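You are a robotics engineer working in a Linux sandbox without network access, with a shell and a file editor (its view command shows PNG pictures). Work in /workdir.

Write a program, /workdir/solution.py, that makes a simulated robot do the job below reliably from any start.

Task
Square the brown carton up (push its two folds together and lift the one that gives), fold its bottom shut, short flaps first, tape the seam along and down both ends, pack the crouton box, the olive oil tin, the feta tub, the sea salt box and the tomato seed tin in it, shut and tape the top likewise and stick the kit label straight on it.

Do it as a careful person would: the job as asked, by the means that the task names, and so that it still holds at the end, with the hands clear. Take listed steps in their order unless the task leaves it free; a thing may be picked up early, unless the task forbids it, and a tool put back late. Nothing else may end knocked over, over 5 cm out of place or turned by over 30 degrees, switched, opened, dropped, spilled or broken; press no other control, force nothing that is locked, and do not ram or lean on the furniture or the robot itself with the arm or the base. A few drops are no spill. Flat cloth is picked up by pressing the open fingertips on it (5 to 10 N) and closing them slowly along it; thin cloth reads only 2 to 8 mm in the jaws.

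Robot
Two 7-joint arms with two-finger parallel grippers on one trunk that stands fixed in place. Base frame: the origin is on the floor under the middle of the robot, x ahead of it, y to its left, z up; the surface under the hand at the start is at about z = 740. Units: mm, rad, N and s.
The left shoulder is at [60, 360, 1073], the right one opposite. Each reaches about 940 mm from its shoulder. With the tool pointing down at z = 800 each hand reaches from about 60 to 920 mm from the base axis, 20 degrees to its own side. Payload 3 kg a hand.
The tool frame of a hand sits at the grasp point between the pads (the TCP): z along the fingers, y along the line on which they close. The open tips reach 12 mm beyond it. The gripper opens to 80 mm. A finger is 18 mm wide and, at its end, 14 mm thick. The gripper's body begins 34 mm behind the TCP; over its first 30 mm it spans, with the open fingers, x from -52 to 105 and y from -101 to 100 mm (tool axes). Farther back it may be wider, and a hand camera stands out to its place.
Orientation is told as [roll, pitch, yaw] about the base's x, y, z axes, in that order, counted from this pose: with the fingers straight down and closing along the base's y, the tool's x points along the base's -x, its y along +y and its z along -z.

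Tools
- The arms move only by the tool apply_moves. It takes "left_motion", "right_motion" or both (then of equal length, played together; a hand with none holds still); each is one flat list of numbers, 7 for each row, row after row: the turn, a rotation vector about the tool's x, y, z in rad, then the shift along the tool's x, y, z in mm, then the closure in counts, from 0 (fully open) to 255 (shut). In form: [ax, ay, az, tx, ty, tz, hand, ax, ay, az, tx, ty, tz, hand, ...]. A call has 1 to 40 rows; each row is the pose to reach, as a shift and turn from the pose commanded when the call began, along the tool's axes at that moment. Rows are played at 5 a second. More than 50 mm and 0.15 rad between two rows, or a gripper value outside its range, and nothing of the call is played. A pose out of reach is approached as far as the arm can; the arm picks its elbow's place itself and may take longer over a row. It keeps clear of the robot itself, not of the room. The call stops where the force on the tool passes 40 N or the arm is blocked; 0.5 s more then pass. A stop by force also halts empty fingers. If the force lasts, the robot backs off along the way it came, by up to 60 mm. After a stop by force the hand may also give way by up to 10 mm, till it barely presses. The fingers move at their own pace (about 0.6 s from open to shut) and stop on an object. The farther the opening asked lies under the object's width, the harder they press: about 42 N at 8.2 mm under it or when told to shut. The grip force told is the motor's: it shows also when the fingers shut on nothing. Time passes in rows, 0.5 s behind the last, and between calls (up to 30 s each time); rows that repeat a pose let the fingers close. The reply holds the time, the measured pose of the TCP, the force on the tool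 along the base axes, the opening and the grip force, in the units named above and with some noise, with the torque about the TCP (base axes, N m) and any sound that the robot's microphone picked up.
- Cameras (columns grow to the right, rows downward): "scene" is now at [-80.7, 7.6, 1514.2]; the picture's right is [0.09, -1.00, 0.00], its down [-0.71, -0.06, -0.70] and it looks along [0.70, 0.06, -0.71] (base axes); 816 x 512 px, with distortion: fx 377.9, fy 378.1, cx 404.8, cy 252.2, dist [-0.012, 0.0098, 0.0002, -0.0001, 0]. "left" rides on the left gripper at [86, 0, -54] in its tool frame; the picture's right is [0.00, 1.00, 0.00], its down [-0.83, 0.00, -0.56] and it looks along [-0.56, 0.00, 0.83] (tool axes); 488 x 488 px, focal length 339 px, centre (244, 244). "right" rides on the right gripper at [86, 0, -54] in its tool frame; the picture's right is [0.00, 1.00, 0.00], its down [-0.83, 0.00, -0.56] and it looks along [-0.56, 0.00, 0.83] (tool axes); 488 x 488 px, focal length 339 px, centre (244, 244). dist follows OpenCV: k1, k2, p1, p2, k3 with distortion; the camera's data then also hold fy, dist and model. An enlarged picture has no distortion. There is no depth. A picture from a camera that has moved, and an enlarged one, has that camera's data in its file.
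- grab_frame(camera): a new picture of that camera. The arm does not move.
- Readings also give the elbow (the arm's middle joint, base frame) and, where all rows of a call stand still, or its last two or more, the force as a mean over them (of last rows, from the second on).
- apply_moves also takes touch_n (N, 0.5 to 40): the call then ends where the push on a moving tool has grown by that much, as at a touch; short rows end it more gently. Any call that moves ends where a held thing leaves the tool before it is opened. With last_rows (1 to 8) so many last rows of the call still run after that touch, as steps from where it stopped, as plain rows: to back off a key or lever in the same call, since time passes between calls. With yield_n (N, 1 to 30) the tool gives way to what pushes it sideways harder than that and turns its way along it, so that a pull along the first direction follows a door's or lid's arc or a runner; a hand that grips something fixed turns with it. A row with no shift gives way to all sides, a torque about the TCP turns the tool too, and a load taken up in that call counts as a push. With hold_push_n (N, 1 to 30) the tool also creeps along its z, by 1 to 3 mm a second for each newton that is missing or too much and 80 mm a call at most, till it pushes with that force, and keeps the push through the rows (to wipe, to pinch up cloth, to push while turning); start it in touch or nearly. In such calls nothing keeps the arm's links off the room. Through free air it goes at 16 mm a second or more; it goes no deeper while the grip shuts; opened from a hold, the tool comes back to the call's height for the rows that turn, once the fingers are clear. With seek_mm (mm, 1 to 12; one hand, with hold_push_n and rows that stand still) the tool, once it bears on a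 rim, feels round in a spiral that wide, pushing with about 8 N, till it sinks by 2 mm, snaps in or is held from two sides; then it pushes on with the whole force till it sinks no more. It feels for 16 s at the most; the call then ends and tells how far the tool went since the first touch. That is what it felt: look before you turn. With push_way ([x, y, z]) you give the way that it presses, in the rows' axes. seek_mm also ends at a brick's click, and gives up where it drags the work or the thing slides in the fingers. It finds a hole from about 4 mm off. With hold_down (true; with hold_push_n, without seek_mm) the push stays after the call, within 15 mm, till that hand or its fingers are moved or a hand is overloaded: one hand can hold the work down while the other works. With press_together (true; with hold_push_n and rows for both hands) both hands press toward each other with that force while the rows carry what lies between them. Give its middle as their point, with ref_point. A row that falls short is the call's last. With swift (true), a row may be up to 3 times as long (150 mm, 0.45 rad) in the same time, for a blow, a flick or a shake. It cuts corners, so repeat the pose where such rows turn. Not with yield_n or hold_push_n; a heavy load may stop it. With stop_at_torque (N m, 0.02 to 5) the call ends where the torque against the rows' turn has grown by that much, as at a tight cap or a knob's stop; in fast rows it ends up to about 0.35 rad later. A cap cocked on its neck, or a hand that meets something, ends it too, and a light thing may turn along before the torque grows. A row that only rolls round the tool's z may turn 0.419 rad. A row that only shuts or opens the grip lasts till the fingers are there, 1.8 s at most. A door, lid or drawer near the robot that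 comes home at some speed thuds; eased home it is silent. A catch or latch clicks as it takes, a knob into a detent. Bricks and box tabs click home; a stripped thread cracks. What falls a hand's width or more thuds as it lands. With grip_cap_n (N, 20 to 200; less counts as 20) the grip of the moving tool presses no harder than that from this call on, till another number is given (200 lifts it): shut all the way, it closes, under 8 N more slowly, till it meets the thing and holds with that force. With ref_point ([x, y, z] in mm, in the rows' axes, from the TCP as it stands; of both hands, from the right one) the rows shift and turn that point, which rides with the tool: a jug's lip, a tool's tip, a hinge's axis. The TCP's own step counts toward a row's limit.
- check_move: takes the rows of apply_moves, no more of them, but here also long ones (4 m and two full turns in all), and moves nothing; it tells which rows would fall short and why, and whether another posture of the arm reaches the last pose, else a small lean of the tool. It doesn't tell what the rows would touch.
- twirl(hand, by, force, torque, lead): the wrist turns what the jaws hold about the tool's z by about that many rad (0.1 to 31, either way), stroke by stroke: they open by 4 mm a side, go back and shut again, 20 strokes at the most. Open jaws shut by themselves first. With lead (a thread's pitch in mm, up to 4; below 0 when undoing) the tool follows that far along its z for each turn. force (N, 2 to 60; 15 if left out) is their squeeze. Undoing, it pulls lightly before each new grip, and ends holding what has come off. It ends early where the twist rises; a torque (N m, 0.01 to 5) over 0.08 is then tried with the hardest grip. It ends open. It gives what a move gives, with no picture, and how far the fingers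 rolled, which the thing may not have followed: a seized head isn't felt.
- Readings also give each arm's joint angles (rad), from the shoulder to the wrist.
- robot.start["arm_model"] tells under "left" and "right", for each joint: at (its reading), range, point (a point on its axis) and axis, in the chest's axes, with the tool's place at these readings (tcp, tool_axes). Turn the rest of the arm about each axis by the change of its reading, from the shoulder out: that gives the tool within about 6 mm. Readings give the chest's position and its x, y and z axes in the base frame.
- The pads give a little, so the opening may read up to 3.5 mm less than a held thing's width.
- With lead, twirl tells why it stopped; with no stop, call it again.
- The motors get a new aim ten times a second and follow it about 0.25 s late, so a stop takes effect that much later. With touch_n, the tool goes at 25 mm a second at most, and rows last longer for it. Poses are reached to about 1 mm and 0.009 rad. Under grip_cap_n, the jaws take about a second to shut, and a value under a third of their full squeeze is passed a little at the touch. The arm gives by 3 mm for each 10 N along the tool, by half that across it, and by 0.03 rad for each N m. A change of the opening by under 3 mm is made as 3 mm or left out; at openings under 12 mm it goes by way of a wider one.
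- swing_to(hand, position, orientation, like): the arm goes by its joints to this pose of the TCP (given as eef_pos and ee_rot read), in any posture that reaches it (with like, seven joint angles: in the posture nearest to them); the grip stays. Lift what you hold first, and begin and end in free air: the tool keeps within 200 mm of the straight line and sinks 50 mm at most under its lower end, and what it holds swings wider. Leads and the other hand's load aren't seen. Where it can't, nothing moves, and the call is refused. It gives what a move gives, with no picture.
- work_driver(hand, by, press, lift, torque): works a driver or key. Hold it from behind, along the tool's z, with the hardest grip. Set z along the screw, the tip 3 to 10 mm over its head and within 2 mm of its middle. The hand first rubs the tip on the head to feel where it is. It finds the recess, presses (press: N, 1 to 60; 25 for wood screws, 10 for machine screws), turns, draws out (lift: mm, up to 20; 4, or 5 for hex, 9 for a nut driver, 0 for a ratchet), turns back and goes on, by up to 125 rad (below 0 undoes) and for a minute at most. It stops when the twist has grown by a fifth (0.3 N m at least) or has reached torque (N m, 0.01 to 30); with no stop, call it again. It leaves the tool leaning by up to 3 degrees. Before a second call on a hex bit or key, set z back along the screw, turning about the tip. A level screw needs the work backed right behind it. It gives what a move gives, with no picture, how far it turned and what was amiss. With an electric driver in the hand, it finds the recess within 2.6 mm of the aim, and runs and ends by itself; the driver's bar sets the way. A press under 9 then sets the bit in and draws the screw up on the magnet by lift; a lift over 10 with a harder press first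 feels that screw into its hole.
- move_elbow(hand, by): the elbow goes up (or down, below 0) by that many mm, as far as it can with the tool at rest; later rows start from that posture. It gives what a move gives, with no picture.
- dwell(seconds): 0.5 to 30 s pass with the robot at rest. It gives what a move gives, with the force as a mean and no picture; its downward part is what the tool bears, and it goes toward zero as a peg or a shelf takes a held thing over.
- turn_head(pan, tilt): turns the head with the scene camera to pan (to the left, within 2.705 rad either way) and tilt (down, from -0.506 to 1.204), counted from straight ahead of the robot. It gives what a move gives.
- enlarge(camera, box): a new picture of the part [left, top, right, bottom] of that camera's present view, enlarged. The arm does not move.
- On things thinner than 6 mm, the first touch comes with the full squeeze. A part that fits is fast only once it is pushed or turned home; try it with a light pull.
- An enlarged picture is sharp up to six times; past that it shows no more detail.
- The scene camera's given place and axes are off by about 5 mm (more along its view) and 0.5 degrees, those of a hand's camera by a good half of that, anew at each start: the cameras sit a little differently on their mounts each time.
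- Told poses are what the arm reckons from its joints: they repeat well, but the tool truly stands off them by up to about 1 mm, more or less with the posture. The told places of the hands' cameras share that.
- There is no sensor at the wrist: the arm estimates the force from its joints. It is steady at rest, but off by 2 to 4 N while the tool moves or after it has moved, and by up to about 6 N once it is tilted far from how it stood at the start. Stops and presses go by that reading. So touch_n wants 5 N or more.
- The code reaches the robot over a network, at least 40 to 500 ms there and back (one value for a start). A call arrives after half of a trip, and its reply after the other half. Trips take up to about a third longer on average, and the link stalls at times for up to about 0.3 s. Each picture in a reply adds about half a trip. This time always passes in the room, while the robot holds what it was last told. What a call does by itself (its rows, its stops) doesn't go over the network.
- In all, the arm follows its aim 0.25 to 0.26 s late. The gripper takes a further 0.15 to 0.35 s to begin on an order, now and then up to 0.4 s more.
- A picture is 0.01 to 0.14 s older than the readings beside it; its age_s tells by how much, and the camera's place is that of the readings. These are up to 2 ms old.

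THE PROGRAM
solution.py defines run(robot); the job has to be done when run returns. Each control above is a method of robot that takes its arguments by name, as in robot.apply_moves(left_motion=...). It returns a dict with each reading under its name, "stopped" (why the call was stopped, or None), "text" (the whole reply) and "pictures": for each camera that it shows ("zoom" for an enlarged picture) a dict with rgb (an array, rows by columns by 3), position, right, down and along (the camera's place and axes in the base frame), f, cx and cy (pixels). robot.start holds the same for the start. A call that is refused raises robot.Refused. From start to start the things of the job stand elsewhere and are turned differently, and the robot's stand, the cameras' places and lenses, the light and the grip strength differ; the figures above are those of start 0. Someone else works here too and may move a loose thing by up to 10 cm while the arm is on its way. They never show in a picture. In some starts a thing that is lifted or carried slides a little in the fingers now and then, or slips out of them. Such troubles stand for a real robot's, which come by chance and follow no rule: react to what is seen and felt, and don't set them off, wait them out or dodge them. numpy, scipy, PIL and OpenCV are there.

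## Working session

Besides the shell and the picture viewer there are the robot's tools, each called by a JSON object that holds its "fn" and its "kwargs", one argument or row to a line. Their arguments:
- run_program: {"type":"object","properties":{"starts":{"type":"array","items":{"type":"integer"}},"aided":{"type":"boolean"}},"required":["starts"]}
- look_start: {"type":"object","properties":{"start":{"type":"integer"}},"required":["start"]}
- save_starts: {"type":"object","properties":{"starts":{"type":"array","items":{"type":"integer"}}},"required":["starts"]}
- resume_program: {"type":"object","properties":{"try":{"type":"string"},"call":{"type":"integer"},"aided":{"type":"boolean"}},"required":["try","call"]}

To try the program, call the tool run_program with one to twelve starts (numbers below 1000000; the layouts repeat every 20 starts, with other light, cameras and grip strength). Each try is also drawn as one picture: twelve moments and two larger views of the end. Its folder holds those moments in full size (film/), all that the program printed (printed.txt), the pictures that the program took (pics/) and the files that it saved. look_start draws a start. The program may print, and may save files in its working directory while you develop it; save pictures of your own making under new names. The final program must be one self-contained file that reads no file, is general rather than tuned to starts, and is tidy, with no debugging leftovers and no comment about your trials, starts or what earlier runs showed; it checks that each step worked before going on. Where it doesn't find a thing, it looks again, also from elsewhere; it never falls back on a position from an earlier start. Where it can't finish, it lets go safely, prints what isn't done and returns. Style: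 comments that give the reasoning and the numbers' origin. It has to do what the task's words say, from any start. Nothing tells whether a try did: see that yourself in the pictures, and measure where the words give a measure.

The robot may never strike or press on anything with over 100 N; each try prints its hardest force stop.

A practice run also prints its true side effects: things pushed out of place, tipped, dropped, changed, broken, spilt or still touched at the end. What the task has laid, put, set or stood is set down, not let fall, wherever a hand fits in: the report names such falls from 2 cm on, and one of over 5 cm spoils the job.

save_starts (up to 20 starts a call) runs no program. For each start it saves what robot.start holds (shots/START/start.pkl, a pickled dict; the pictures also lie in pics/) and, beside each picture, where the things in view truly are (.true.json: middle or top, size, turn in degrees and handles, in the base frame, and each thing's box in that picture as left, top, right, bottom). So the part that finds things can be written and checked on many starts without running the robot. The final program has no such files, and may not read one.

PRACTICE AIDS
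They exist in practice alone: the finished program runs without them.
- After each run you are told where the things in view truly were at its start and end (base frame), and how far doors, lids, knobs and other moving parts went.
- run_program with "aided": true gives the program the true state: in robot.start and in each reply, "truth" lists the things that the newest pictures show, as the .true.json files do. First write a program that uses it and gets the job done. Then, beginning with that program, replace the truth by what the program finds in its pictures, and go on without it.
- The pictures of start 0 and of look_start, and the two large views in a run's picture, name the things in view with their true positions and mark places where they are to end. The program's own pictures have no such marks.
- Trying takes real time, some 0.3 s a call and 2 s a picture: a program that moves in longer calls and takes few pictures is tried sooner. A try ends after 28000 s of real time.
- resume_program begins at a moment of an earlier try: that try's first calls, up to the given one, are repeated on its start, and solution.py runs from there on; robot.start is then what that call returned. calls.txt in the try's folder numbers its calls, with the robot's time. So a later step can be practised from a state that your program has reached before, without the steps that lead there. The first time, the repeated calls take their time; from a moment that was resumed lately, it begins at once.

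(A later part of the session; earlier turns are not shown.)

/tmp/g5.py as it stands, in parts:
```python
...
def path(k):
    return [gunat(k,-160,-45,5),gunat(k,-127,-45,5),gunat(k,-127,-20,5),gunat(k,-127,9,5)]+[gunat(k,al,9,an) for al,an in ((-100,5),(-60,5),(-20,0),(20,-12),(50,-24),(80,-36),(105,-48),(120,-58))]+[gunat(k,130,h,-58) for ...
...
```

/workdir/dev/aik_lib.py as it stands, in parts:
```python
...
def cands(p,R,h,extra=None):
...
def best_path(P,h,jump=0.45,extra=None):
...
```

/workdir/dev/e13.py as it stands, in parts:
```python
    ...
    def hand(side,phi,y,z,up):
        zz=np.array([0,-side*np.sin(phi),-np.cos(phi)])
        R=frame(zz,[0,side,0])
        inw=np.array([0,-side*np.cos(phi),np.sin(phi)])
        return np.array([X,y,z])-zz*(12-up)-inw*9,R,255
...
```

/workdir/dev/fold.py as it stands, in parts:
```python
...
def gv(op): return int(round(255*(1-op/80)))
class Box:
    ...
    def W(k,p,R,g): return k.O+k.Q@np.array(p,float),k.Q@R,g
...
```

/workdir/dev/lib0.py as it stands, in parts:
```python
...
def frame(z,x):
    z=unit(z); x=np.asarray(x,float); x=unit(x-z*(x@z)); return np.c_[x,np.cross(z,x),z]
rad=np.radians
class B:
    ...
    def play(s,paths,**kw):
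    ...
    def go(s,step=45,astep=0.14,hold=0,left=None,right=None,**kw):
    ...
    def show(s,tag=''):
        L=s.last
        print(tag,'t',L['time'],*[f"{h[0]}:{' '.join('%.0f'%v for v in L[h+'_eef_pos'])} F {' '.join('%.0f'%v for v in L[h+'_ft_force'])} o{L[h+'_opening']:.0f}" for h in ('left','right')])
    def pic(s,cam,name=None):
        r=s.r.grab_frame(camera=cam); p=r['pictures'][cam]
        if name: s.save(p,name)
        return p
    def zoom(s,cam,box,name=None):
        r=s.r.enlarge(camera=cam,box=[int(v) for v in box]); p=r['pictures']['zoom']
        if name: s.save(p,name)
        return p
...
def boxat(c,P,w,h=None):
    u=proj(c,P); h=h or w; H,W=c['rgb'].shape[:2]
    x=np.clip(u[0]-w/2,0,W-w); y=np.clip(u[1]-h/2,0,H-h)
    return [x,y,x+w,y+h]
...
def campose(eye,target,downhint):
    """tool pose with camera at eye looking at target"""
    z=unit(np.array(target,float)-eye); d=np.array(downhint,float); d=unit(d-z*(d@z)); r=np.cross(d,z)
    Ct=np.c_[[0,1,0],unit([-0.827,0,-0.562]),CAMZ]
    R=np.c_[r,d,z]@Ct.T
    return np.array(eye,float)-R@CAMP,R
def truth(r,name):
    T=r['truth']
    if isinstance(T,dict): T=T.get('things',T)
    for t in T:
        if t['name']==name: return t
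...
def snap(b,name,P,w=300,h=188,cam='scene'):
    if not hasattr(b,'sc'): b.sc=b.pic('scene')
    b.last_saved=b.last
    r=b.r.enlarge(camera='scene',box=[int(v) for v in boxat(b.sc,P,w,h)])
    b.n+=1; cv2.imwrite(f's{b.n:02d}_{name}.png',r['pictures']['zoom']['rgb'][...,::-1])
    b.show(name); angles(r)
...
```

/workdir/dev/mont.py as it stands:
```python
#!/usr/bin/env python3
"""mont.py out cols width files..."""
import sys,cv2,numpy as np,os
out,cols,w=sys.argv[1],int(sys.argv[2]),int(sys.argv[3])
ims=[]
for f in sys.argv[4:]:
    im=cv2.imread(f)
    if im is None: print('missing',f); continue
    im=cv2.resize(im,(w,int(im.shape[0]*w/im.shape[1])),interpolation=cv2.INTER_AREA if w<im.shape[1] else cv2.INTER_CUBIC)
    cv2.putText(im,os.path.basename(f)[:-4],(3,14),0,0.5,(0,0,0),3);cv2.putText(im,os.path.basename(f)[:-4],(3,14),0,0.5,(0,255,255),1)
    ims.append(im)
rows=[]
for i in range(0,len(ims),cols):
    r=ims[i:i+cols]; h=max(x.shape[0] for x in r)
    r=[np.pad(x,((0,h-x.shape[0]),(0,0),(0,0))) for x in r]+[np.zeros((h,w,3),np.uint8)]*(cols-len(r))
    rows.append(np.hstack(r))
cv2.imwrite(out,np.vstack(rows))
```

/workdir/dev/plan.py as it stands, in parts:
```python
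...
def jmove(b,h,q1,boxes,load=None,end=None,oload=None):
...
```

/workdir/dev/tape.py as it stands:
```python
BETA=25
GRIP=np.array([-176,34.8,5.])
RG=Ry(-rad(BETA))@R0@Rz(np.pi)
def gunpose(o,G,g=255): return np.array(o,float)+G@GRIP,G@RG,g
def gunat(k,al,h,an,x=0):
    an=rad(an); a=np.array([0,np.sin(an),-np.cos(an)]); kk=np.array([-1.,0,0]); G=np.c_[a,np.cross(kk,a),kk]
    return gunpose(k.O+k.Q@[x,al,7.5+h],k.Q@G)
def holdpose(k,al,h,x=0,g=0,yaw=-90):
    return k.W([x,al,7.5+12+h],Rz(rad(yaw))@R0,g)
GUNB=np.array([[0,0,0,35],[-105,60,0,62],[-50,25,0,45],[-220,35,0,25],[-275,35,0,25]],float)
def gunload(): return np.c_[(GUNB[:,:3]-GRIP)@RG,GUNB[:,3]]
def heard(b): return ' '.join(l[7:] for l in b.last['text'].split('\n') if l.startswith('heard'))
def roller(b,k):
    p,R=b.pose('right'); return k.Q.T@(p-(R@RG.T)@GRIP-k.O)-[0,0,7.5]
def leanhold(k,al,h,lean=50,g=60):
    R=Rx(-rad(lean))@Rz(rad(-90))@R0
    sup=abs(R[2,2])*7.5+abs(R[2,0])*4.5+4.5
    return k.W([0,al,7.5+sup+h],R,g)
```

{"fn": "run_program", "kwargs": {
  "starts": [0,6,10,16],
  "aided": true
}}

```text
start 0: the program ran to its end; ended at 16 s after 19 calls; force stops 0; side effects: none; picture: runs/059_start0/film.png
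truly, at the start (base frame, mm): brown carton middle [610.0, 75.0, 742.0], turned -96.0 degrees; crouton box middle [492.0, 321.0, 760.0], turned -22.0 degrees; brown carton inside top [565.0, 80.0, 828.0], turned -96.0 degrees; olive oil tin middle [587.0, 469.0, 756.0], turned -142.0 degrees; feta tub middle [619.0, 351.0, 758.0], turned -16.0 degrees; sea salt box middle [459.0, 484.0, 756.0], turned -13.0 degrees; tomato seed tin middle [615.0, -459.0, 751.0], turned -80.0 degrees; kit label middle [745.0, 386.0, 815.0], turned -123.0 degrees; brown carton back bottom flap middle [499.0, -84.0, 752.0], turned to 0.0 degrees (shut 90.0, open 0.0); brown carton right bottom flap middle [499.0, -120.0, 745.0], turned to -0.0 degrees (shut 90.0, open 0.0); brown carton back wall middle [592.0, -94.0, 752.0], turned to 178.0 degrees (shut 90.0, open 0.0); brown carton front bottom flap middle [516.0, 85.0, 742.0], turned to 0.0 degrees (shut 90.0, open 0.0); brown carton left bottom flap middle [524.0, 119.0, 749.0], turned to 0.0 degrees (shut 90.0, open 0.0); folded green t-shirt middle [566.0, 685.0, 771.0], turned -89.0 degrees; brown carton left wall middle [613.0, 110.0, 749.0], turned to 2.0 degrees (shut 90.0, open 0.0); brown carton back top flap middle [686.0, -103.0, 752.0], turned to 0.0 degrees (shut 90.0, open 0.0)
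truly, at the end (base frame, mm): brown carton middle [610.0, 75.0, 742.0], turned -96.0 degrees; crouton box middle [492.0, 321.0, 760.0], turned -22.0 degrees; brown carton inside top [565.0, 80.0, 828.0], turned -96.0 degrees; olive oil tin middle [587.0, 469.0, 756.0], turned -142.0 degrees; feta tub middle [619.0, 351.0, 758.0], turned -16.0 degrees; sea salt box middle [459.0, 484.0, 756.0], turned -13.0 degrees; tomato seed tin middle [615.0, -459.0, 751.0], turned -80.0 degrees; kit label middle [745.0, 386.0, 815.0], turned -123.0 degrees; green tape gun middle [583.0, -286.0, 769.0], turned 0.0 degrees; brown carton left bottom flap middle [524.0, 119.0, 749.0], turned to 0.0 degrees (shut 90.0, open 0.0); brown carton right bottom flap middle [499.0, -120.0, 745.0], turned to -0.0 degrees (shut 90.0, open 0.0); brown carton right wall middle [589.0, -129.0, 745.0], turned to 2.0 degrees (shut 90.0, open 0.0); brown carton left wall middle [613.0, 110.0, 749.0], turned to 2.0 degrees (shut 90.0, open 0.0); brown carton back bottom flap middle [499.0, -84.0, 752.0], turned to 0.0 degrees (shut 90.0, open 0.0); brown carton back wall middle [592.0, -94.0, 752.0], turned to 178.0 degrees (shut 90.0, open 0.0); label feeder middle [767.0, 372.0, 777.0], turned -123.0 degrees
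truly, parts that move: brown carton back bottom flap turns from 90 (shut) to 0 (open) degrees: 0 at the start, 0 to 0 on the way, 0 at the end; brown carton right bottom flap turns from 90 (shut) to 0 (open) degrees: -0 at the start, -0 to -0 on the way, -0 at the end; brown carton back wall turns from 90 (shut) to 0 (open) degrees: 178 at the start, 178 to 178 on the way, 178 at the end; brown carton front bottom flap turns from 90 (shut) to 0 (open) degrees: 0 at the start, 0 to 0 on the way, 0 at the end; brown carton left bottom flap turns from 90 (shut) to 0 (open) degrees: 0 at the start, 0 to 0 on the way, 0 at the end; brown carton left wall turns from 90 (shut) to 0 (open) degrees: 2 at the start, 2 to 2 on the way, 2 at the end; brown carton back top flap turns from 90 (shut) to 0 (open) degrees: 0 at the start, 0 to 0 on the way, 0 at the end; brown carton right wall turns from 90 (shut) to 0 (open) degrees: 2 at the start, 2 to 2 on the way, 2 at the end

start 6: the program ran to its end; ended at 20 s after 19 calls; force stops 0; side effects: none; picture: runs/059_start6/film.png
truly, at the start (base frame, mm): brown carton middle [439.0, 71.0, 742.0], turned -76.0 degrees; crouton box middle [488.0, 268.0, 760.0], turned 18.0 degrees; brown carton inside top [395.0, 61.0, 828.0], turned -76.0 degrees; olive oil tin middle [455.0, 385.0, 756.0], turned 98.0 degrees; feta tub middle [560.0, 428.0, 758.0], turned 161.0 degrees; sea salt box middle [661.0, 156.0, 756.0], turned -101.0 degrees; tomato seed tin middle [422.0, -479.0, 751.0], turned -116.0 degrees; kit label middle [695.0, 320.0, 815.0], turned -115.0 degrees; brown carton back top flap middle [570.0, -72.0, 752.0], turned to 0.0 degrees (shut 90.0, open 0.0); brown carton back wall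 middle [478.0, -94.0, 752.0], turned to 178.0 degrees (shut 90.0, open 0.0); brown carton back bottom flap middle [387.0, -116.0, 752.0], turned to 0.0 degrees (shut 90.0, open 0.0); brown carton front top flap middle [530.0, 93.0, 742.0], turned to 0.0 degrees (shut 90.0, open 0.0); green tape gun middle [564.0, -299.0, 769.0], turned -20.0 degrees; brown carton left top flap middle [518.0, 126.0, 749.0], turned to 0.0 degrees (shut 90.0, open 0.0); brown carton left wall middle [430.0, 105.0, 749.0], turned to 2.0 degrees (shut 90.0, open 0.0); folded green t-shirt middle [516.0, 635.0, 771.0], turned -89.0 degrees
truly, at the end (base frame, mm): brown carton middle [439.0, 71.0, 742.0], turned -76.0 degrees; crouton box middle [488.0, 268.0, 760.0], turned 18.0 degrees; brown carton inside top [395.0, 61.0, 828.0], turned -76.0 degrees; olive oil tin middle [455.0, 385.0, 756.0], turned 98.0 degrees; feta tub middle [560.0, 428.0, 758.0], turned 161.0 degrees; sea salt box middle [661.0, 156.0, 756.0], turned -101.0 degrees; tomato seed tin middle [422.0, -479.0, 751.0], turned -116.0 degrees; kit label middle [695.0, 320.0, 815.0], turned -115.0 degrees; green tape gun middle [564.0, -299.0, 769.0], turned -20.0 degrees; label feeder middle [719.0, 309.0, 777.0], turned -115.0 degrees; brown carton left top flap middle [518.0, 126.0, 749.0], turned to 0.0 degrees (shut 90.0, open 0.0); brown carton right wall middle [487.0, -129.0, 745.0], turned to 2.0 degrees (shut 90.0, open 0.0); brown carton right bottom flap middle [399.0, -149.0, 745.0], turned to -0.0 degrees (shut 90.0, open 0.0); brown carton back wall middle [478.0, -94.0, 752.0], turned to 178.0 degrees (shut 90.0, open 0.0); brown carton right top flap middle [574.0, -107.0, 745.0], turned to -0.0 degrees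 (shut 90.0, open 0.0); brown carton left wall middle [430.0, 105.0, 749.0], turned to 2.0 degrees (shut 90.0, open 0.0)
truly, parts that move: brown carton back top flap turns from 90 (shut) to 0 (open) degrees: 0 at the start, 0 to 0 on the way, 0 at the end; brown carton back wall turns from 90 (shut) to 0 (open) degrees: 178 at the start, 178 to 178 on the way, 178 at the end; brown carton back bottom flap turns from 90 (shut) to 0 (open) degrees: 0 at the start, 0 to 0 on the way, 0 at the end; brown carton front top flap turns from 90 (shut) to 0 (open) degrees: 0 at the start, 0 to 0 on the way, 0 at the end; brown carton left top flap turns from 90 (shut) to 0 (open) degrees: 0 at the start, 0 to 0 on the way, 0 at the end; brown carton left wall turns from 90 (shut) to 0 (open) degrees: 2 at the start, 2 to 2 on the way, 2 at the end; brown carton front bottom flap turns from 90 (shut) to 0 (open) degrees: 0 at the start, 0 to 0 on the way, 0 at the end; brown carton left bottom flap turns from 90 (shut) to 0 (open) degrees: 0 at the start, 0 to 0 on the way, 0 at the end

start 10: the program ran to its end; ended at 18 s after 19 calls; force stops 0; side effects: none; picture: runs/059_start10/film.png
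truly, at the start (base frame, mm): brown carton middle [741.0, -154.0, 742.0], turned -90.0 degrees; crouton box middle [746.0, 221.0, 760.0], turned -165.0 degrees; brown carton inside top [696.0, -155.0, 828.0], turned -90.0 degrees; olive oil tin middle [519.0, 145.0, 756.0], turned -6.0 degrees; feta tub middle [544.0, -26.0, 758.0], turned -50.0 degrees; sea salt box middle [631.0, 261.0, 756.0], turned 43.0 degrees; tomato seed tin middle [497.0, -309.0, 751.0], turned 132.0 degrees; kit label middle [774.0, 77.0, 815.0], turned -104.0 degrees; brown carton back bottom flap middle [648.0, -325.0, 752.0], turned to 0.0 degrees (shut 90.0, open 0.0); brown carton right bottom flap middle [652.0, -360.0, 745.0], turned to -0.0 degrees (shut 90.0, open 0.0); brown carton front bottom flap middle [647.0, -155.0, 742.0], turned to 0.0 degrees (shut 90.0, open 0.0); brown carton left bottom flap middle [651.0, -120.0, 749.0], turned to 0.0 degrees (shut 90.0, open 0.0); folded green t-shirt middle [616.0, 435.0, 771.0], turned -89.0 degrees; brown carton back wall middle [742.0, -324.0, 752.0], turned to 178.0 degrees (shut 90.0, open 0.0); label feeder middle [799.0, 71.0, 777.0], turned -104.0 degrees; folded green t-shirt middle [619.0, 440.0, 750.0], turned -91.0 degrees
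truly, at the end (base frame, mm): brown carton middle [741.0, -154.0, 742.0], turned -90.0 degrees; crouton box middle [746.0, 221.0, 760.0], turned -165.0 degrees; brown carton inside top [696.0, -155.0, 828.0], turned -90.0 degrees; olive oil tin middle [519.0, 145.0, 756.0], turned -6.0 degrees; feta tub middle [544.0, -26.0, 758.0], turned -50.0 degrees; sea salt box middle [631.0, 261.0, 756.0], turned 43.0 degrees; tomato seed tin middle [497.0, -309.0, 751.0], turned 132.0 degrees; kit label middle [774.0, 77.0, 815.0], turned -104.0 degrees; folded green t-shirt middle [616.0, 435.0, 771.0], turned -89.0 degrees; brown carton back bottom flap middle [648.0, -325.0, 752.0], turned to 0.0 degrees (shut 90.0, open 0.0); brown carton right bottom flap middle [652.0, -360.0, 745.0], turned to -0.0 degrees (shut 90.0, open 0.0); folded green t-shirt middle [619.0, 440.0, 750.0], turned -91.0 degrees; brown carton front bottom flap middle [647.0, -155.0, 742.0], turned to 0.0 degrees (shut 90.0, open 0.0); brown carton back wall middle [742.0, -324.0, 752.0], turned to 178.0 degrees (shut 90.0, open 0.0); brown carton left bottom flap middle [651.0, -120.0, 749.0], turned to 0.0 degrees (shut 90.0, open 0.0); green tape gun middle [712.0, -498.0, 769.0], turned -21.0 degrees
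truly, parts that move: brown carton back bottom flap turns from 90 (shut) to 0 (open) degrees: 0 at the start, 0 to 0 on the way, 0 at the end; brown carton right bottom flap turns from 90 (shut) to 0 (open) degrees: -0 at the start, -0 to -0 on the way, -0 at the end; brown carton front bottom flap turns from 90 (shut) to 0 (open) degrees: 0 at the start, 0 to 0 on the way, 0 at the end; brown carton left bottom flap turns from 90 (shut) to 0 (open) degrees: 0 at the start, 0 to 0 on the way, 0 at the end; brown carton back wall turns from 90 (shut) to 0 (open) degrees: 178 at the start, 178 to 178 on the way, 178 at the end; brown carton left wall turns from 90 (shut) to 0 (open) degrees: 2 at the start, 2 to 2 on the way, 2 at the end

start 16: the program ran to its end; ended at 16 s after 19 calls; force stops 0; side effects: none; picture: runs/059_start16/film.png
truly, at the start (base frame, mm): brown carton middle [604.0, 19.0, 742.0], turned -86.0 degrees; crouton box middle [520.0, 271.0, 760.0], turned 6.0 degrees; brown carton inside top [559.0, 16.0, 828.0], turned -86.0 degrees; olive oil tin middle [401.0, -16.0, 756.0], turned 63.0 degrees; feta tub middle [400.0, 352.0, 758.0], turned -31.0 degrees; sea salt box middle [479.0, 440.0, 756.0], turned 162.0 degrees; tomato seed tin middle [470.0, -491.0, 751.0], turned 132.0 degrees; kit label middle [718.0, 261.0, 815.0], turned -106.0 degrees; brown carton back wall middle [616.0, -151.0, 752.0], turned to 178.0 degrees (shut 90.0, open 0.0); brown carton back top flap middle [710.0, -144.0, 752.0], turned to 0.0 degrees (shut 90.0, open 0.0); brown carton back bottom flap middle [522.0, -157.0, 752.0], turned to 0.0 degrees (shut 90.0, open 0.0); brown carton right bottom flap middle [529.0, -192.0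, 745.0], turned to -0.0 degrees (shut 90.0, open 0.0); green tape gun middle [576.0, -362.0, 769.0], turned -1.0 degrees; brown carton front top flap middle [698.0, 26.0, 742.0], turned to 0.0 degrees (shut 90.0, open 0.0); leaflet middle [882.0, -53.0, 873.0], turned -93.0 degrees; brown carton front bottom flap middle [510.0, 12.0, 742.0], turned to 0.0 degrees (shut 90.0, open 0.0)
truly, at the end (base frame, mm): brown carton middle [604.0, 19.0, 742.0], turned -86.0 degrees; crouton box middle [520.0, 271.0, 760.0], turned 6.0 degrees; brown carton inside top [559.0, 16.0, 828.0], turned -86.0 degrees; olive oil tin middle [401.0, -16.0, 756.0], turned 63.0 degrees; feta tub middle [400.0, 352.0, 758.0], turned -31.0 degrees; sea salt box middle [479.0, 440.0, 756.0], turned 162.0 degrees; tomato seed tin middle [470.0, -491.0, 751.0], turned 132.0 degrees; kit label middle [718.0, 261.0, 815.0], turned -106.0 degrees; green tape gun middle [576.0, -362.0, 769.0], turned -1.0 degrees; brown carton right bottom flap middle [529.0, -192.0, 745.0], turned to -0.0 degrees (shut 90.0, open 0.0); brown carton back bottom flap middle [522.0, -157.0, 752.0], turned to 0.0 degrees (shut 90.0, open 0.0); brown carton right wall middle [618.0, -186.0, 745.0], turned to 2.0 degrees (shut 90.0, open 0.0); brown carton back wall middle [616.0, -151.0, 752.0], turned to 178.0 degrees (shut 90.0, open 0.0); label feeder middle [743.0, 254.0, 777.0], turned -106.0 degrees; brown carton right top flap middle [708.0, -179.0, 745.0], turned to -0.0 degrees (shut 90.0, open 0.0); brown carton back top flap middle [710.0, -144.0, 752.0], turned to 0.0 degrees (shut 90.0, open 0.0)
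truly, parts that move: brown carton back wall turns from 90 (shut) to 0 (open) degrees: 178 at the start, 178 to 178 on the way, 178 at the end; brown carton back top flap turns from 90 (shut) to 0 (open) degrees: 0 at the start, 0 to 0 on the way, 0 at the end; brown carton back bottom flap turns from 90 (shut) to 0 (open) degrees: 0 at the start, 0 to 0 on the way, 0 at the end; brown carton right bottom flap turns from 90 (shut) to 0 (open) degrees: -0 at the start, -0 to -0 on the way, -0 at the end; brown carton front top flap turns from 90 (shut) to 0 (open) degrees: 0 at the start, 0 to 0 on the way, 0 at the end; brown carton front bottom flap turns from 90 (shut) to 0 (open) degrees: 0 at the start, 0 to 0 on the way, 0 at the end; brown carton left wall turns from 90 (shut) to 0 (open) degrees: 2 at the start, 2 to 2 on the way, 2 at the end; brown carton left bottom flap turns from 90 (shut) to 0 (open) degrees: 0 at the start, 0 to 0 on the way, 0 at the end
```

```bash
cd /workdir; mkdir -p sv; for s in 0 6 10 16; do cp runs/059_start$s/survey.pkl sv/$s.pkl; done; cat > dev/sv.py <<'E'
import pickle,cv2,numpy as np
def load(s):
    D=pickle.load(open(f'/workdir/sv/{s}.pkl','rb'))
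    for p in D['pics']: p['rgb']=cv2.imdecode(p['rgb'],1)
    return D
E
python - <<'E'
import sys; sys.path.insert(0,'dev')
from sv import *
D=load(6); P=[p['rgb'][...,::-1] for p in D['pics']]
a=np.vstack([np.hstack(P[:2]),np.hstack([cv2.resize(p,(816,512)) for p in P[2:4]])]) if P[1].shape==P[0].shape else np.vstack([np.hstack([cv2.resize(p,(816,512)) for p in P[i:i+2]]) for i in (0,2)])
b=np.vstack([np.hstack([cv2.resize(p,(408,408)) for p in P[4+i::2]]) for i in (0,1)])
cv2.imwrite('/tmp/m.png',np.vstack([a,b]))
for p in D['pics'][:2]+D['pics'][4:5]: print({k:v for k,v in p.items() if k!='rgb'},p['rgb'].shape)
print([ (n,t) for n,t in D['truth'].items() if n in('green tape gun','leaflet','label feeder','kit label','brown carton')]); print(list(D['truth']))
E
```

```text
{'position': array([ -83.4,    0. , 1509.4]), 'right': array([ 0., -1.,  0.]), 'down': array([-0.7504,  0.    , -0.661 ]), 'along': array([ 0.661 ,  0.    , -0.7504]), 'f': 420.8, 'cx': 404.8, 'cy': 252.2, 'fy': 421.0, 'dist': array([-0.012 ,  0.0098,  0.0002, -0.0001,  0.    ]), 'model': 'radial', 'age_s': 0.041, 'tag': 'full'} (512, 816, 3)
{'position': array([ -83.4,    0. , 1509.4]), 'right': array([ 0., -1.,  0.]), 'down': array([-0.7504,  0.    , -0.661 ]), 'along': array([ 0.661 ,  0.    , -0.7504]), 'f': 1251.2, 'cx': 836.9, 'cy': 212.3, 'age_s': 0.037, 'tag': 'z330'} (510, 816, 3)
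{'position': array([ 342.9,  329.8, 1134. ]), 'right': array([9.e-04, 1.e+00, 3.e-04]), 'down': array([ 0.8271, -0.0009,  0.5622]), 'along': array([ 5.622e-01, -3.000e-04, -8.271e-01]), 'f': 339.4, 'cx': 244.0, 'cy': 244.0, 'age_s': 0.036, 'tag': 'left'} (488, 488, 3)
[('brown carton', {'name': 'brown carton', 'centre': [439.0, 71.0, 742.0], 'size': [240.0, 101.0, 4.0], 'yaw': -76.0, 'tilt': 0, 'foot_top_z': [740.0, 743.0]}), ('kit label', {'name': 'kit label', 'centre': [695.0, 320.0, 815.0], 'size': [76.0, 114.0, 0.0], 'yaw': -115.0, 'tilt': 0, 'foot_top_z': [814.0, 816.0]}), ('green tape gun', {'name': 'green tape gun', 'centre': [564.0, -299.0, 769.0], 'size': [307.0, 125.0, 58.0], 'yaw': -20.0, 'tilt': 0, 'foot_top_z': [740.0, 798.0], 'handles': [[470.0, -284.0, 769.0]]}), ('label feeder', {'name': 'label feeder', 'centre': [719.0, 309.0, 777.0], 'size': [120.0, 118.0, 75.0], 'yaw': -115.0, 'tilt': 0, 'foot_top_z': [740.0, 815.0]})]
['brown carton', 'crouton box', 'brown carton inside', 'olive oil tin', 'feta tub', 'sea salt box', 'tomato seed tin', 'kit label', 'folded green t-shirt', 'planter pot', 'chive seedling', 'basil seedling', 'green tape gun', 'brown carton back bottom flap', 'brown carton left top flap', 'brown carton left wall', 'brown carton back wall', 'label feeder', 'brown carton left bottom flap', 'brown carton front top flap', 'brown carton right bottom flap', 'brown carton right wall', 'brown carton right top flap', 'brown carton back top flap']
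```

View /tmp/m.png

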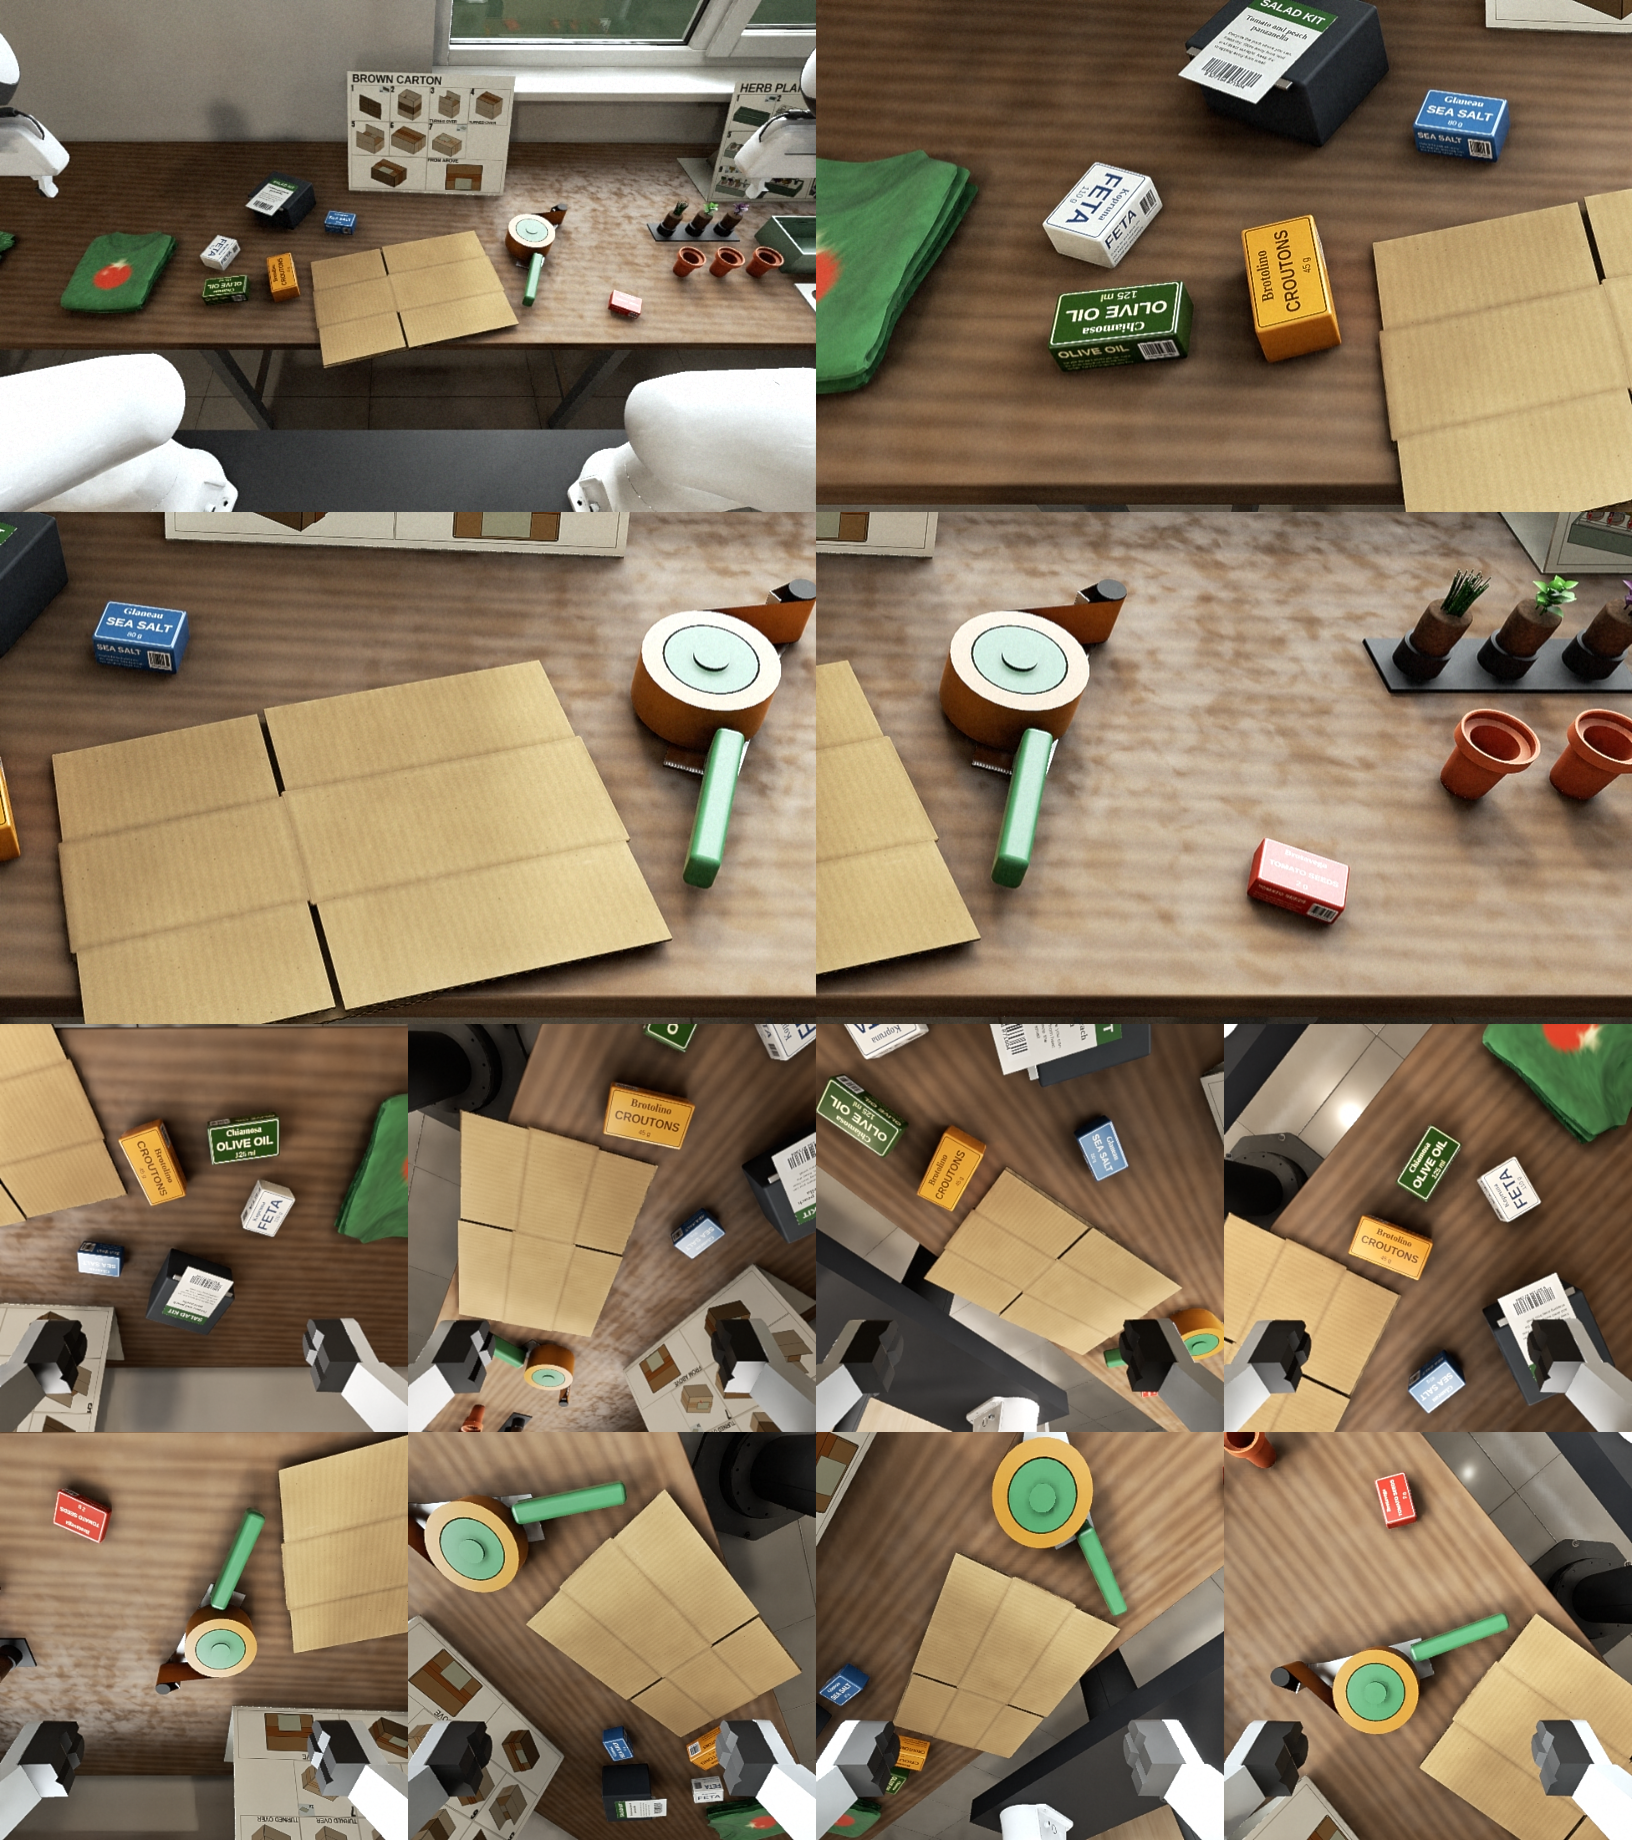

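```bash
cd /workdir
cat > dev/e33.py <<'E'
def run(robot):
    b=B(robot); b.g={'left':0,'right':0}
    k=Box((470,-53),29,922.5)
    boxes=[(np.array([470,-53,835.]),k.Q,np.array([90,125,95])),(np.array([790,-110,870.]),np.eye(3),np.array([100,215,140]))]
    b.go(left=(b.cmd['left'][0]+[0,20,140],),right=(b.cmd['right'][0]+[0,-20,140],))
    p,R=campose(np.array([540,0,1010.]),[520,250,815],[0,0,1]); q,m=cands(p,R,'right'); print(m.max())
    ph=rad(50); z=np.array([np.cos(ph),0,-np.sin(ph)])
    best=[]
    for sg in (1,-1):
        RL=frame(z,[0,sg,0]); tip=np.array([497+16,250,815.]); pL=tip-12*z
        best.append(best_path([(pL+[-60,0,80],RL),(pL+[-30,0,0],RL),(pL,RL),(pL+[-30,0,80],RL)],'left')+(RL,))
    print([x[0] for x in best]); m2,Q,RL=max(best,key=lambda x:x[0])
    jmove(b,'left',Q[0],boxes,end=(pL+[-60,0,80],RL))
    jmove(b,'right',q[m.argmax()],boxes,end=(p,R))
    def look(n):
        c=b.pic('right'); b.zoom('right',boxat(c,b.cmd['left'][0]+[30,0,-15],200),n); b.show(n); print(heard(b))
    b.go(left=(pL+[-25,0,25],RL,gv(28)),hold=3); b.go(left=(pL+[-25,0,0],),step=5,hold=1); look('s01')
    b.go(left=(pL,),step=4,hold=1); look('s02')
    b.go(left=(None,None,255),hold=3); look('s03')
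    b.go(left=(pL+[0,0,20],),step=4,hold=1); print(heard(b)); look('s04')
    b.go(left=(pL+[10,0,60],),step=6,hold=1); print(heard(b)); look('s05')
    b.go(left=(pL+[10,0,130],),step=8,hold=3); print(heard(b)); look('s06'); b.pic('left','s07'); b.pic('right','s08')
E
cat dev/lib0.py dev/aik_lib.py dev/plan.py dev/fold.py dev/tape.py dev/e33.py > solution.py; python - <<'E'
exec(open('/workdir/solution.py').read())
p,R=campose(np.array([540,0,1010.]),[520,250,815],[0,0,1]); print(p,R[:,2],cands(p,R,'right')[1].max())
ph=rad(50); z=np.array([np.cos(ph),0,-np.sin(ph)]); pL=np.array([513,250,815.])-12*z
for sg in (1,-1):
    RL=frame(z,[0,sg,0]); print(best_path([(pL+[-60,0,80],RL),(pL+[-30,0,0],RL),(pL,RL),(pL+[-30,0,80],RL)],'left')[0])
    print(np.round([pL+RL@[x,y,-34] for x in (-22,22) for y in (-101,101)]))
E
```

```text
[532.14908967  98.13637915 985.10794715] [-0.02455753  0.30696912 -0.95140259] 1.1634666318350313
0.3398932892666396
[[406. 228. 785.]
 [561. 228. 915.]
 [406. 272. 785.]
 [561. 272. 915.]]
0.3461021870099482
[[561. 272. 915.]
 [406. 272. 785.]
 [561. 228. 915.]
 [406. 228. 785.]]
```

```bash
cd /workdir; sed -i 's/np.array(\[540,0,1010.\])/np.array([600,-30,1030.])/; s/for sg in (1,-1):/for sg in (1,):/' dev/e33.py; cat dev/lib0.py dev/aik_lib.py dev/plan.py dev/fold.py dev/tape.py dev/e33.py > solution.py
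```

```text
(no output)
```

{"fn": "resume_program", "kwargs": {
  "try": "runs/050_start4",
  "call": 167,
  "aided": true
}}

```text
start 4: the program ran to its end; ended at 306 s after 30 calls; force stops 0; side effects: kit label is still touched; picture: runs/060_start4/film.png
truly, at the start (base frame, mm): crouton box middle [308.0, 208.0, 760.0], turned 171.0 degrees; brown carton inside top [374.0, 5.0, 828.0], turned -90.0 degrees; olive oil tin middle [323.0, 390.0, 756.0], turned 52.0 degrees; feta tub middle [449.0, 220.0, 758.0], turned -157.0 degrees; sea salt box middle [461.0, 337.0, 756.0], turned -136.0 degrees; tomato seed tin middle [303.0, -574.0, 751.0], turned -4.0 degrees; kit label middle [554.0, 250.0, 815.0], turned -90.0 degrees; leaflet middle [793.0, -110.0, 873.0], turned -90.0 degrees; brown carton back top flap middle [513.0, -165.0, 752.0], turned to 0.0 degrees (shut 90.0, open 0.0); label feeder middle [580.0, 250.0, 777.0], turned -90.0 degrees; brown carton back wall middle [419.0, -165.0, 752.0], turned to 178.0 degrees (shut 90.0, open 0.0); brown carton front top flap middle [513.0, 5.0, 742.0], turned to 0.0 degrees (shut 90.0, open 0.0); brown carton left top flap middle [509.0, 40.0, 749.0], turned to 0.0 degrees (shut 90.0, open 0.0); brown carton left wall middle [419.0, 40.0, 749.0], turned to 2.0 degrees (shut 90.0, open 0.0); green tape gun middle [448.0, -406.0, 769.0], turned 2.0 degrees; brown carton back bottom flap middle [325.0, -165.0, 752.0], turned to 0.0 degrees (shut 90.0, open 0.0)
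truly, at the end (base frame, mm): brown carton middle [394.0, -94.0, 876.0], turned -61.0 degrees; crouton box middle [307.0, 209.0, 760.0], turned 171.0 degrees; brown carton inside top [470.0, -53.0, 921.0], turned -61.0 degrees; olive oil tin middle [323.0, 390.0, 756.0], turned 52.0 degrees; feta tub middle [449.0, 220.0, 758.0], turned -157.0 degrees; sea salt box middle [461.0, 337.0, 756.0], turned -136.0 degrees; tomato seed tin middle [303.0, -574.0, 751.0], turned -4.0 degrees; kit label middle [544.0, 250.0, 908.0], turned -90.0 degrees; brown carton back bottom flap middle [509.0, -32.0, 927.0], turned to 90.3 degrees (shut 90.0, open 0.0); brown carton back wall middle [547.0, -11.0, 876.0], turned to 90.1 degrees (shut 90.0, open 0.0); brown carton left bottom flap middle [433.0, 16.0, 923.0], turned to 90.0 degrees (shut 90.0, open 0.0); label feeder middle [580.0, 250.0, 777.0], turned -90.0 degrees; brown carton left wall middle [412.0, 54.0, 876.0], turned to 89.9 degrees (shut 90.0, open 0.0); brown carton front bottom flap middle [432.0, -74.0, 927.0], turned to 90.2 degrees (shut 90.0, open 0.0); brown carton right bottom flap middle [508.0, -122.0, 923.0], turned to 90.0 degrees (shut 90.0, open 0.0); brown carton back top flap middle [546.0, -12.0, 783.0], turned to 1.2 degrees (shut 90.0, open 0.0)
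truly, parts that move: brown carton back top flap turns from 90 (shut) to 0 (open) degrees: 0 at the start, 0 to 1.2 on the way, 1.2 at the end; brown carton back wall turns from 90 (shut) to 0 (open) degrees: 178 at the start, 90.1 to 178 on the way, 90.1 at the end; brown carton front top flap turns from 90 (shut) to 0 (open) degrees: 0 at the start, 0 to 0 on the way, 0 at the end; brown carton left top flap turns from 90 (shut) to 0 (open) degrees: 0 at the start, 0 to 0 on the way, 0 at the end; brown carton left wall turns from 90 (shut) to 0 (open) degrees: 2 at the start, 2 to 89.9 on the way, 89.9 at the end; brown carton back bottom flap turns from 90 (shut) to 0 (open) degrees: 0 at the start, 0 to 90.3 on the way, 90.3 at the end; brown carton right wall turns from 90 (shut) to 0 (open) degrees: 89.9 at the start, 89.9 to 89.9 on the way, 89.9 at the end; brown carton right top flap turns from 90 (shut) to 0 (open) degrees: -0 at the start, -0 to -0 on the way, -0 at the end
1.2756825630681663
[np.float64(0.3398932892666396)]
jmove left 2 t 9.7 0.8:0.04 1.7:0.01 2.5:0.01 3.4:0.02 4.2:0.05
jmove right 3 t 4.8 0.5:0.10 1.0:0.02 1.6:0.08
s01 t 292.8 l:481 250 824 F 0 -2 2 o28 r:573 65 1008 F -0 0 0 o80

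s02 t 295.2 l:505 250 824 F 0 -2 1 o28 r:573 65 1008 F -0 0 0 o80

s03 t 297.2 l:506 250 833 F -4 -3 26 o5 r:572 65 1008 F 0 1 0 o80


s04 t 299.2 l:506 249 844 F -0 -3 2 o0 r:573 65 1008 F 0 2 1 o80


s05 t 301.6 l:516 249 884 F 0 -2 2 o0 r:573 65 1008 F -1 -0 -1 o80


s06 t 305.6 l:515 250 954 F 1 -2 0 o0 r:573 65 1008 F 0 -1 -1 o80
```

```bash
cd /workdir; python dev/mont.py /tmp/m.png 4 400 runs/060_start4/s0*.png; tail -1 runs/060_start4/calls.txt
```

```text
197 306.0 s grab_frame
```

View /tmp/m.png

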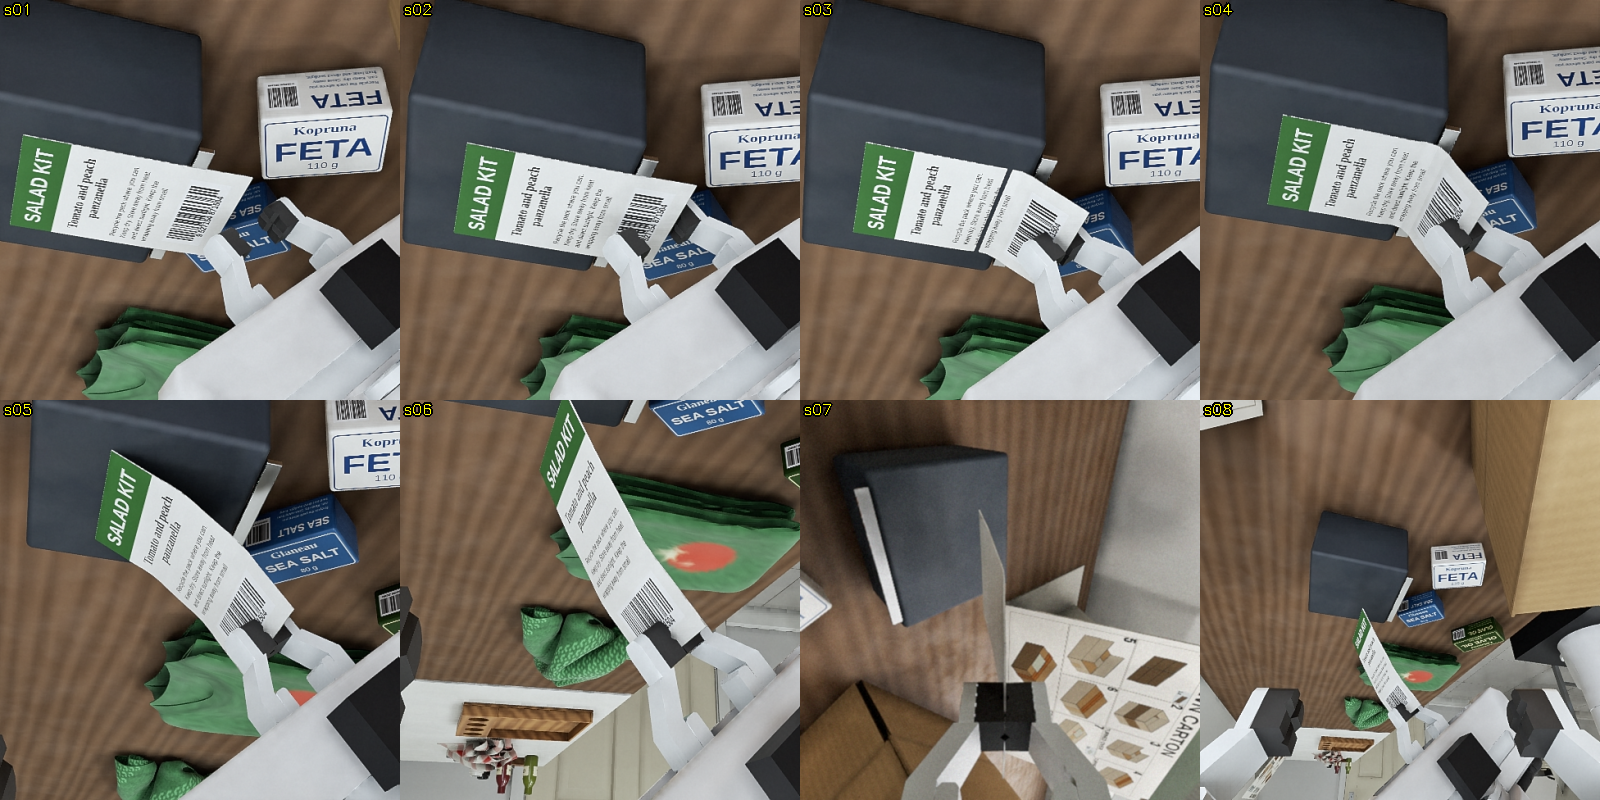

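```bash
cd /workdir
cat > dev/e34.py <<'E'
def run(robot):
    b=B(robot); b.g={'left':255,'right':0}
    k=Box((470,-53),29,922.5); C=[450,-60,940]
    boxes=[(np.array([470,-53,835.]),k.Q,np.array([90,125,95])),(np.array([790,-110,870.]),np.eye(3),np.array([100,215,140]))]
    jmove(b,'right',np.array([-0.218,-0.354,0.016,2.436,0.009,1.061,-0.204]),boxes)
    ph=rad(62); z=np.array([0,-np.cos(ph),-np.sin(ph)]); R=frame(z,[1,0,0]); X=-42
    def lay(s,up=0,g=255,back=0):
        H=np.array([X,-57+s,7.5+up])-z*(85.5-s)
        return k.W(H-z*(24+back),R,g)
    P=[lay(0,40),lay(0),lay(40),lay(85.5)]
    m,Q=best_path([p[:2] for p in P],'left'); print(m)
    b.go(left=(b.cmd['left'][0]+[0,0,120],))
    jmove(b,'left',Q[0],boxes,load=np.array([[0,0,40,40],[0,0,85,40.]]),end=P[0][:2])
    def st(n,P):
        b.play({'left':P+P[-1:]}); snap(b,n,C,120,75); T=truth(robot.enlarge(camera='scene',box=[int(v) for v in boxat(b.sc,C,60,40)]),'kit label'); print(heard(b),T and (np.round(k.Q.T@(T['centre']-k.O)),T['yaw'],T['tilt']))
    st('near',[lay(0,u) for u in (25,12,6)])
    st('touch',[lay(0,u) for u in (3,0,-1)]+[lay(s,-1) for s in (5,10,15)])
    st('half',[lay(s,-1) for s in np.arange(20,56,5)])
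    st('laid',[lay(s,-0.5) for s in np.arange(60.5,86,5)])
    st('open',[lay(85.5,0,gv(12))]*4)
    st('back',[lay(85.5,0,gv(12),d) for d in (3,6,10,15,20,30,40)])
    st('gone',[lay(185.5,150,gv(12),40)])
E
cat dev/lib0.py dev/aik_lib.py dev/plan.py dev/fold.py dev/tape.py dev/e34.py > solution.py
```

```text
(no output)
```

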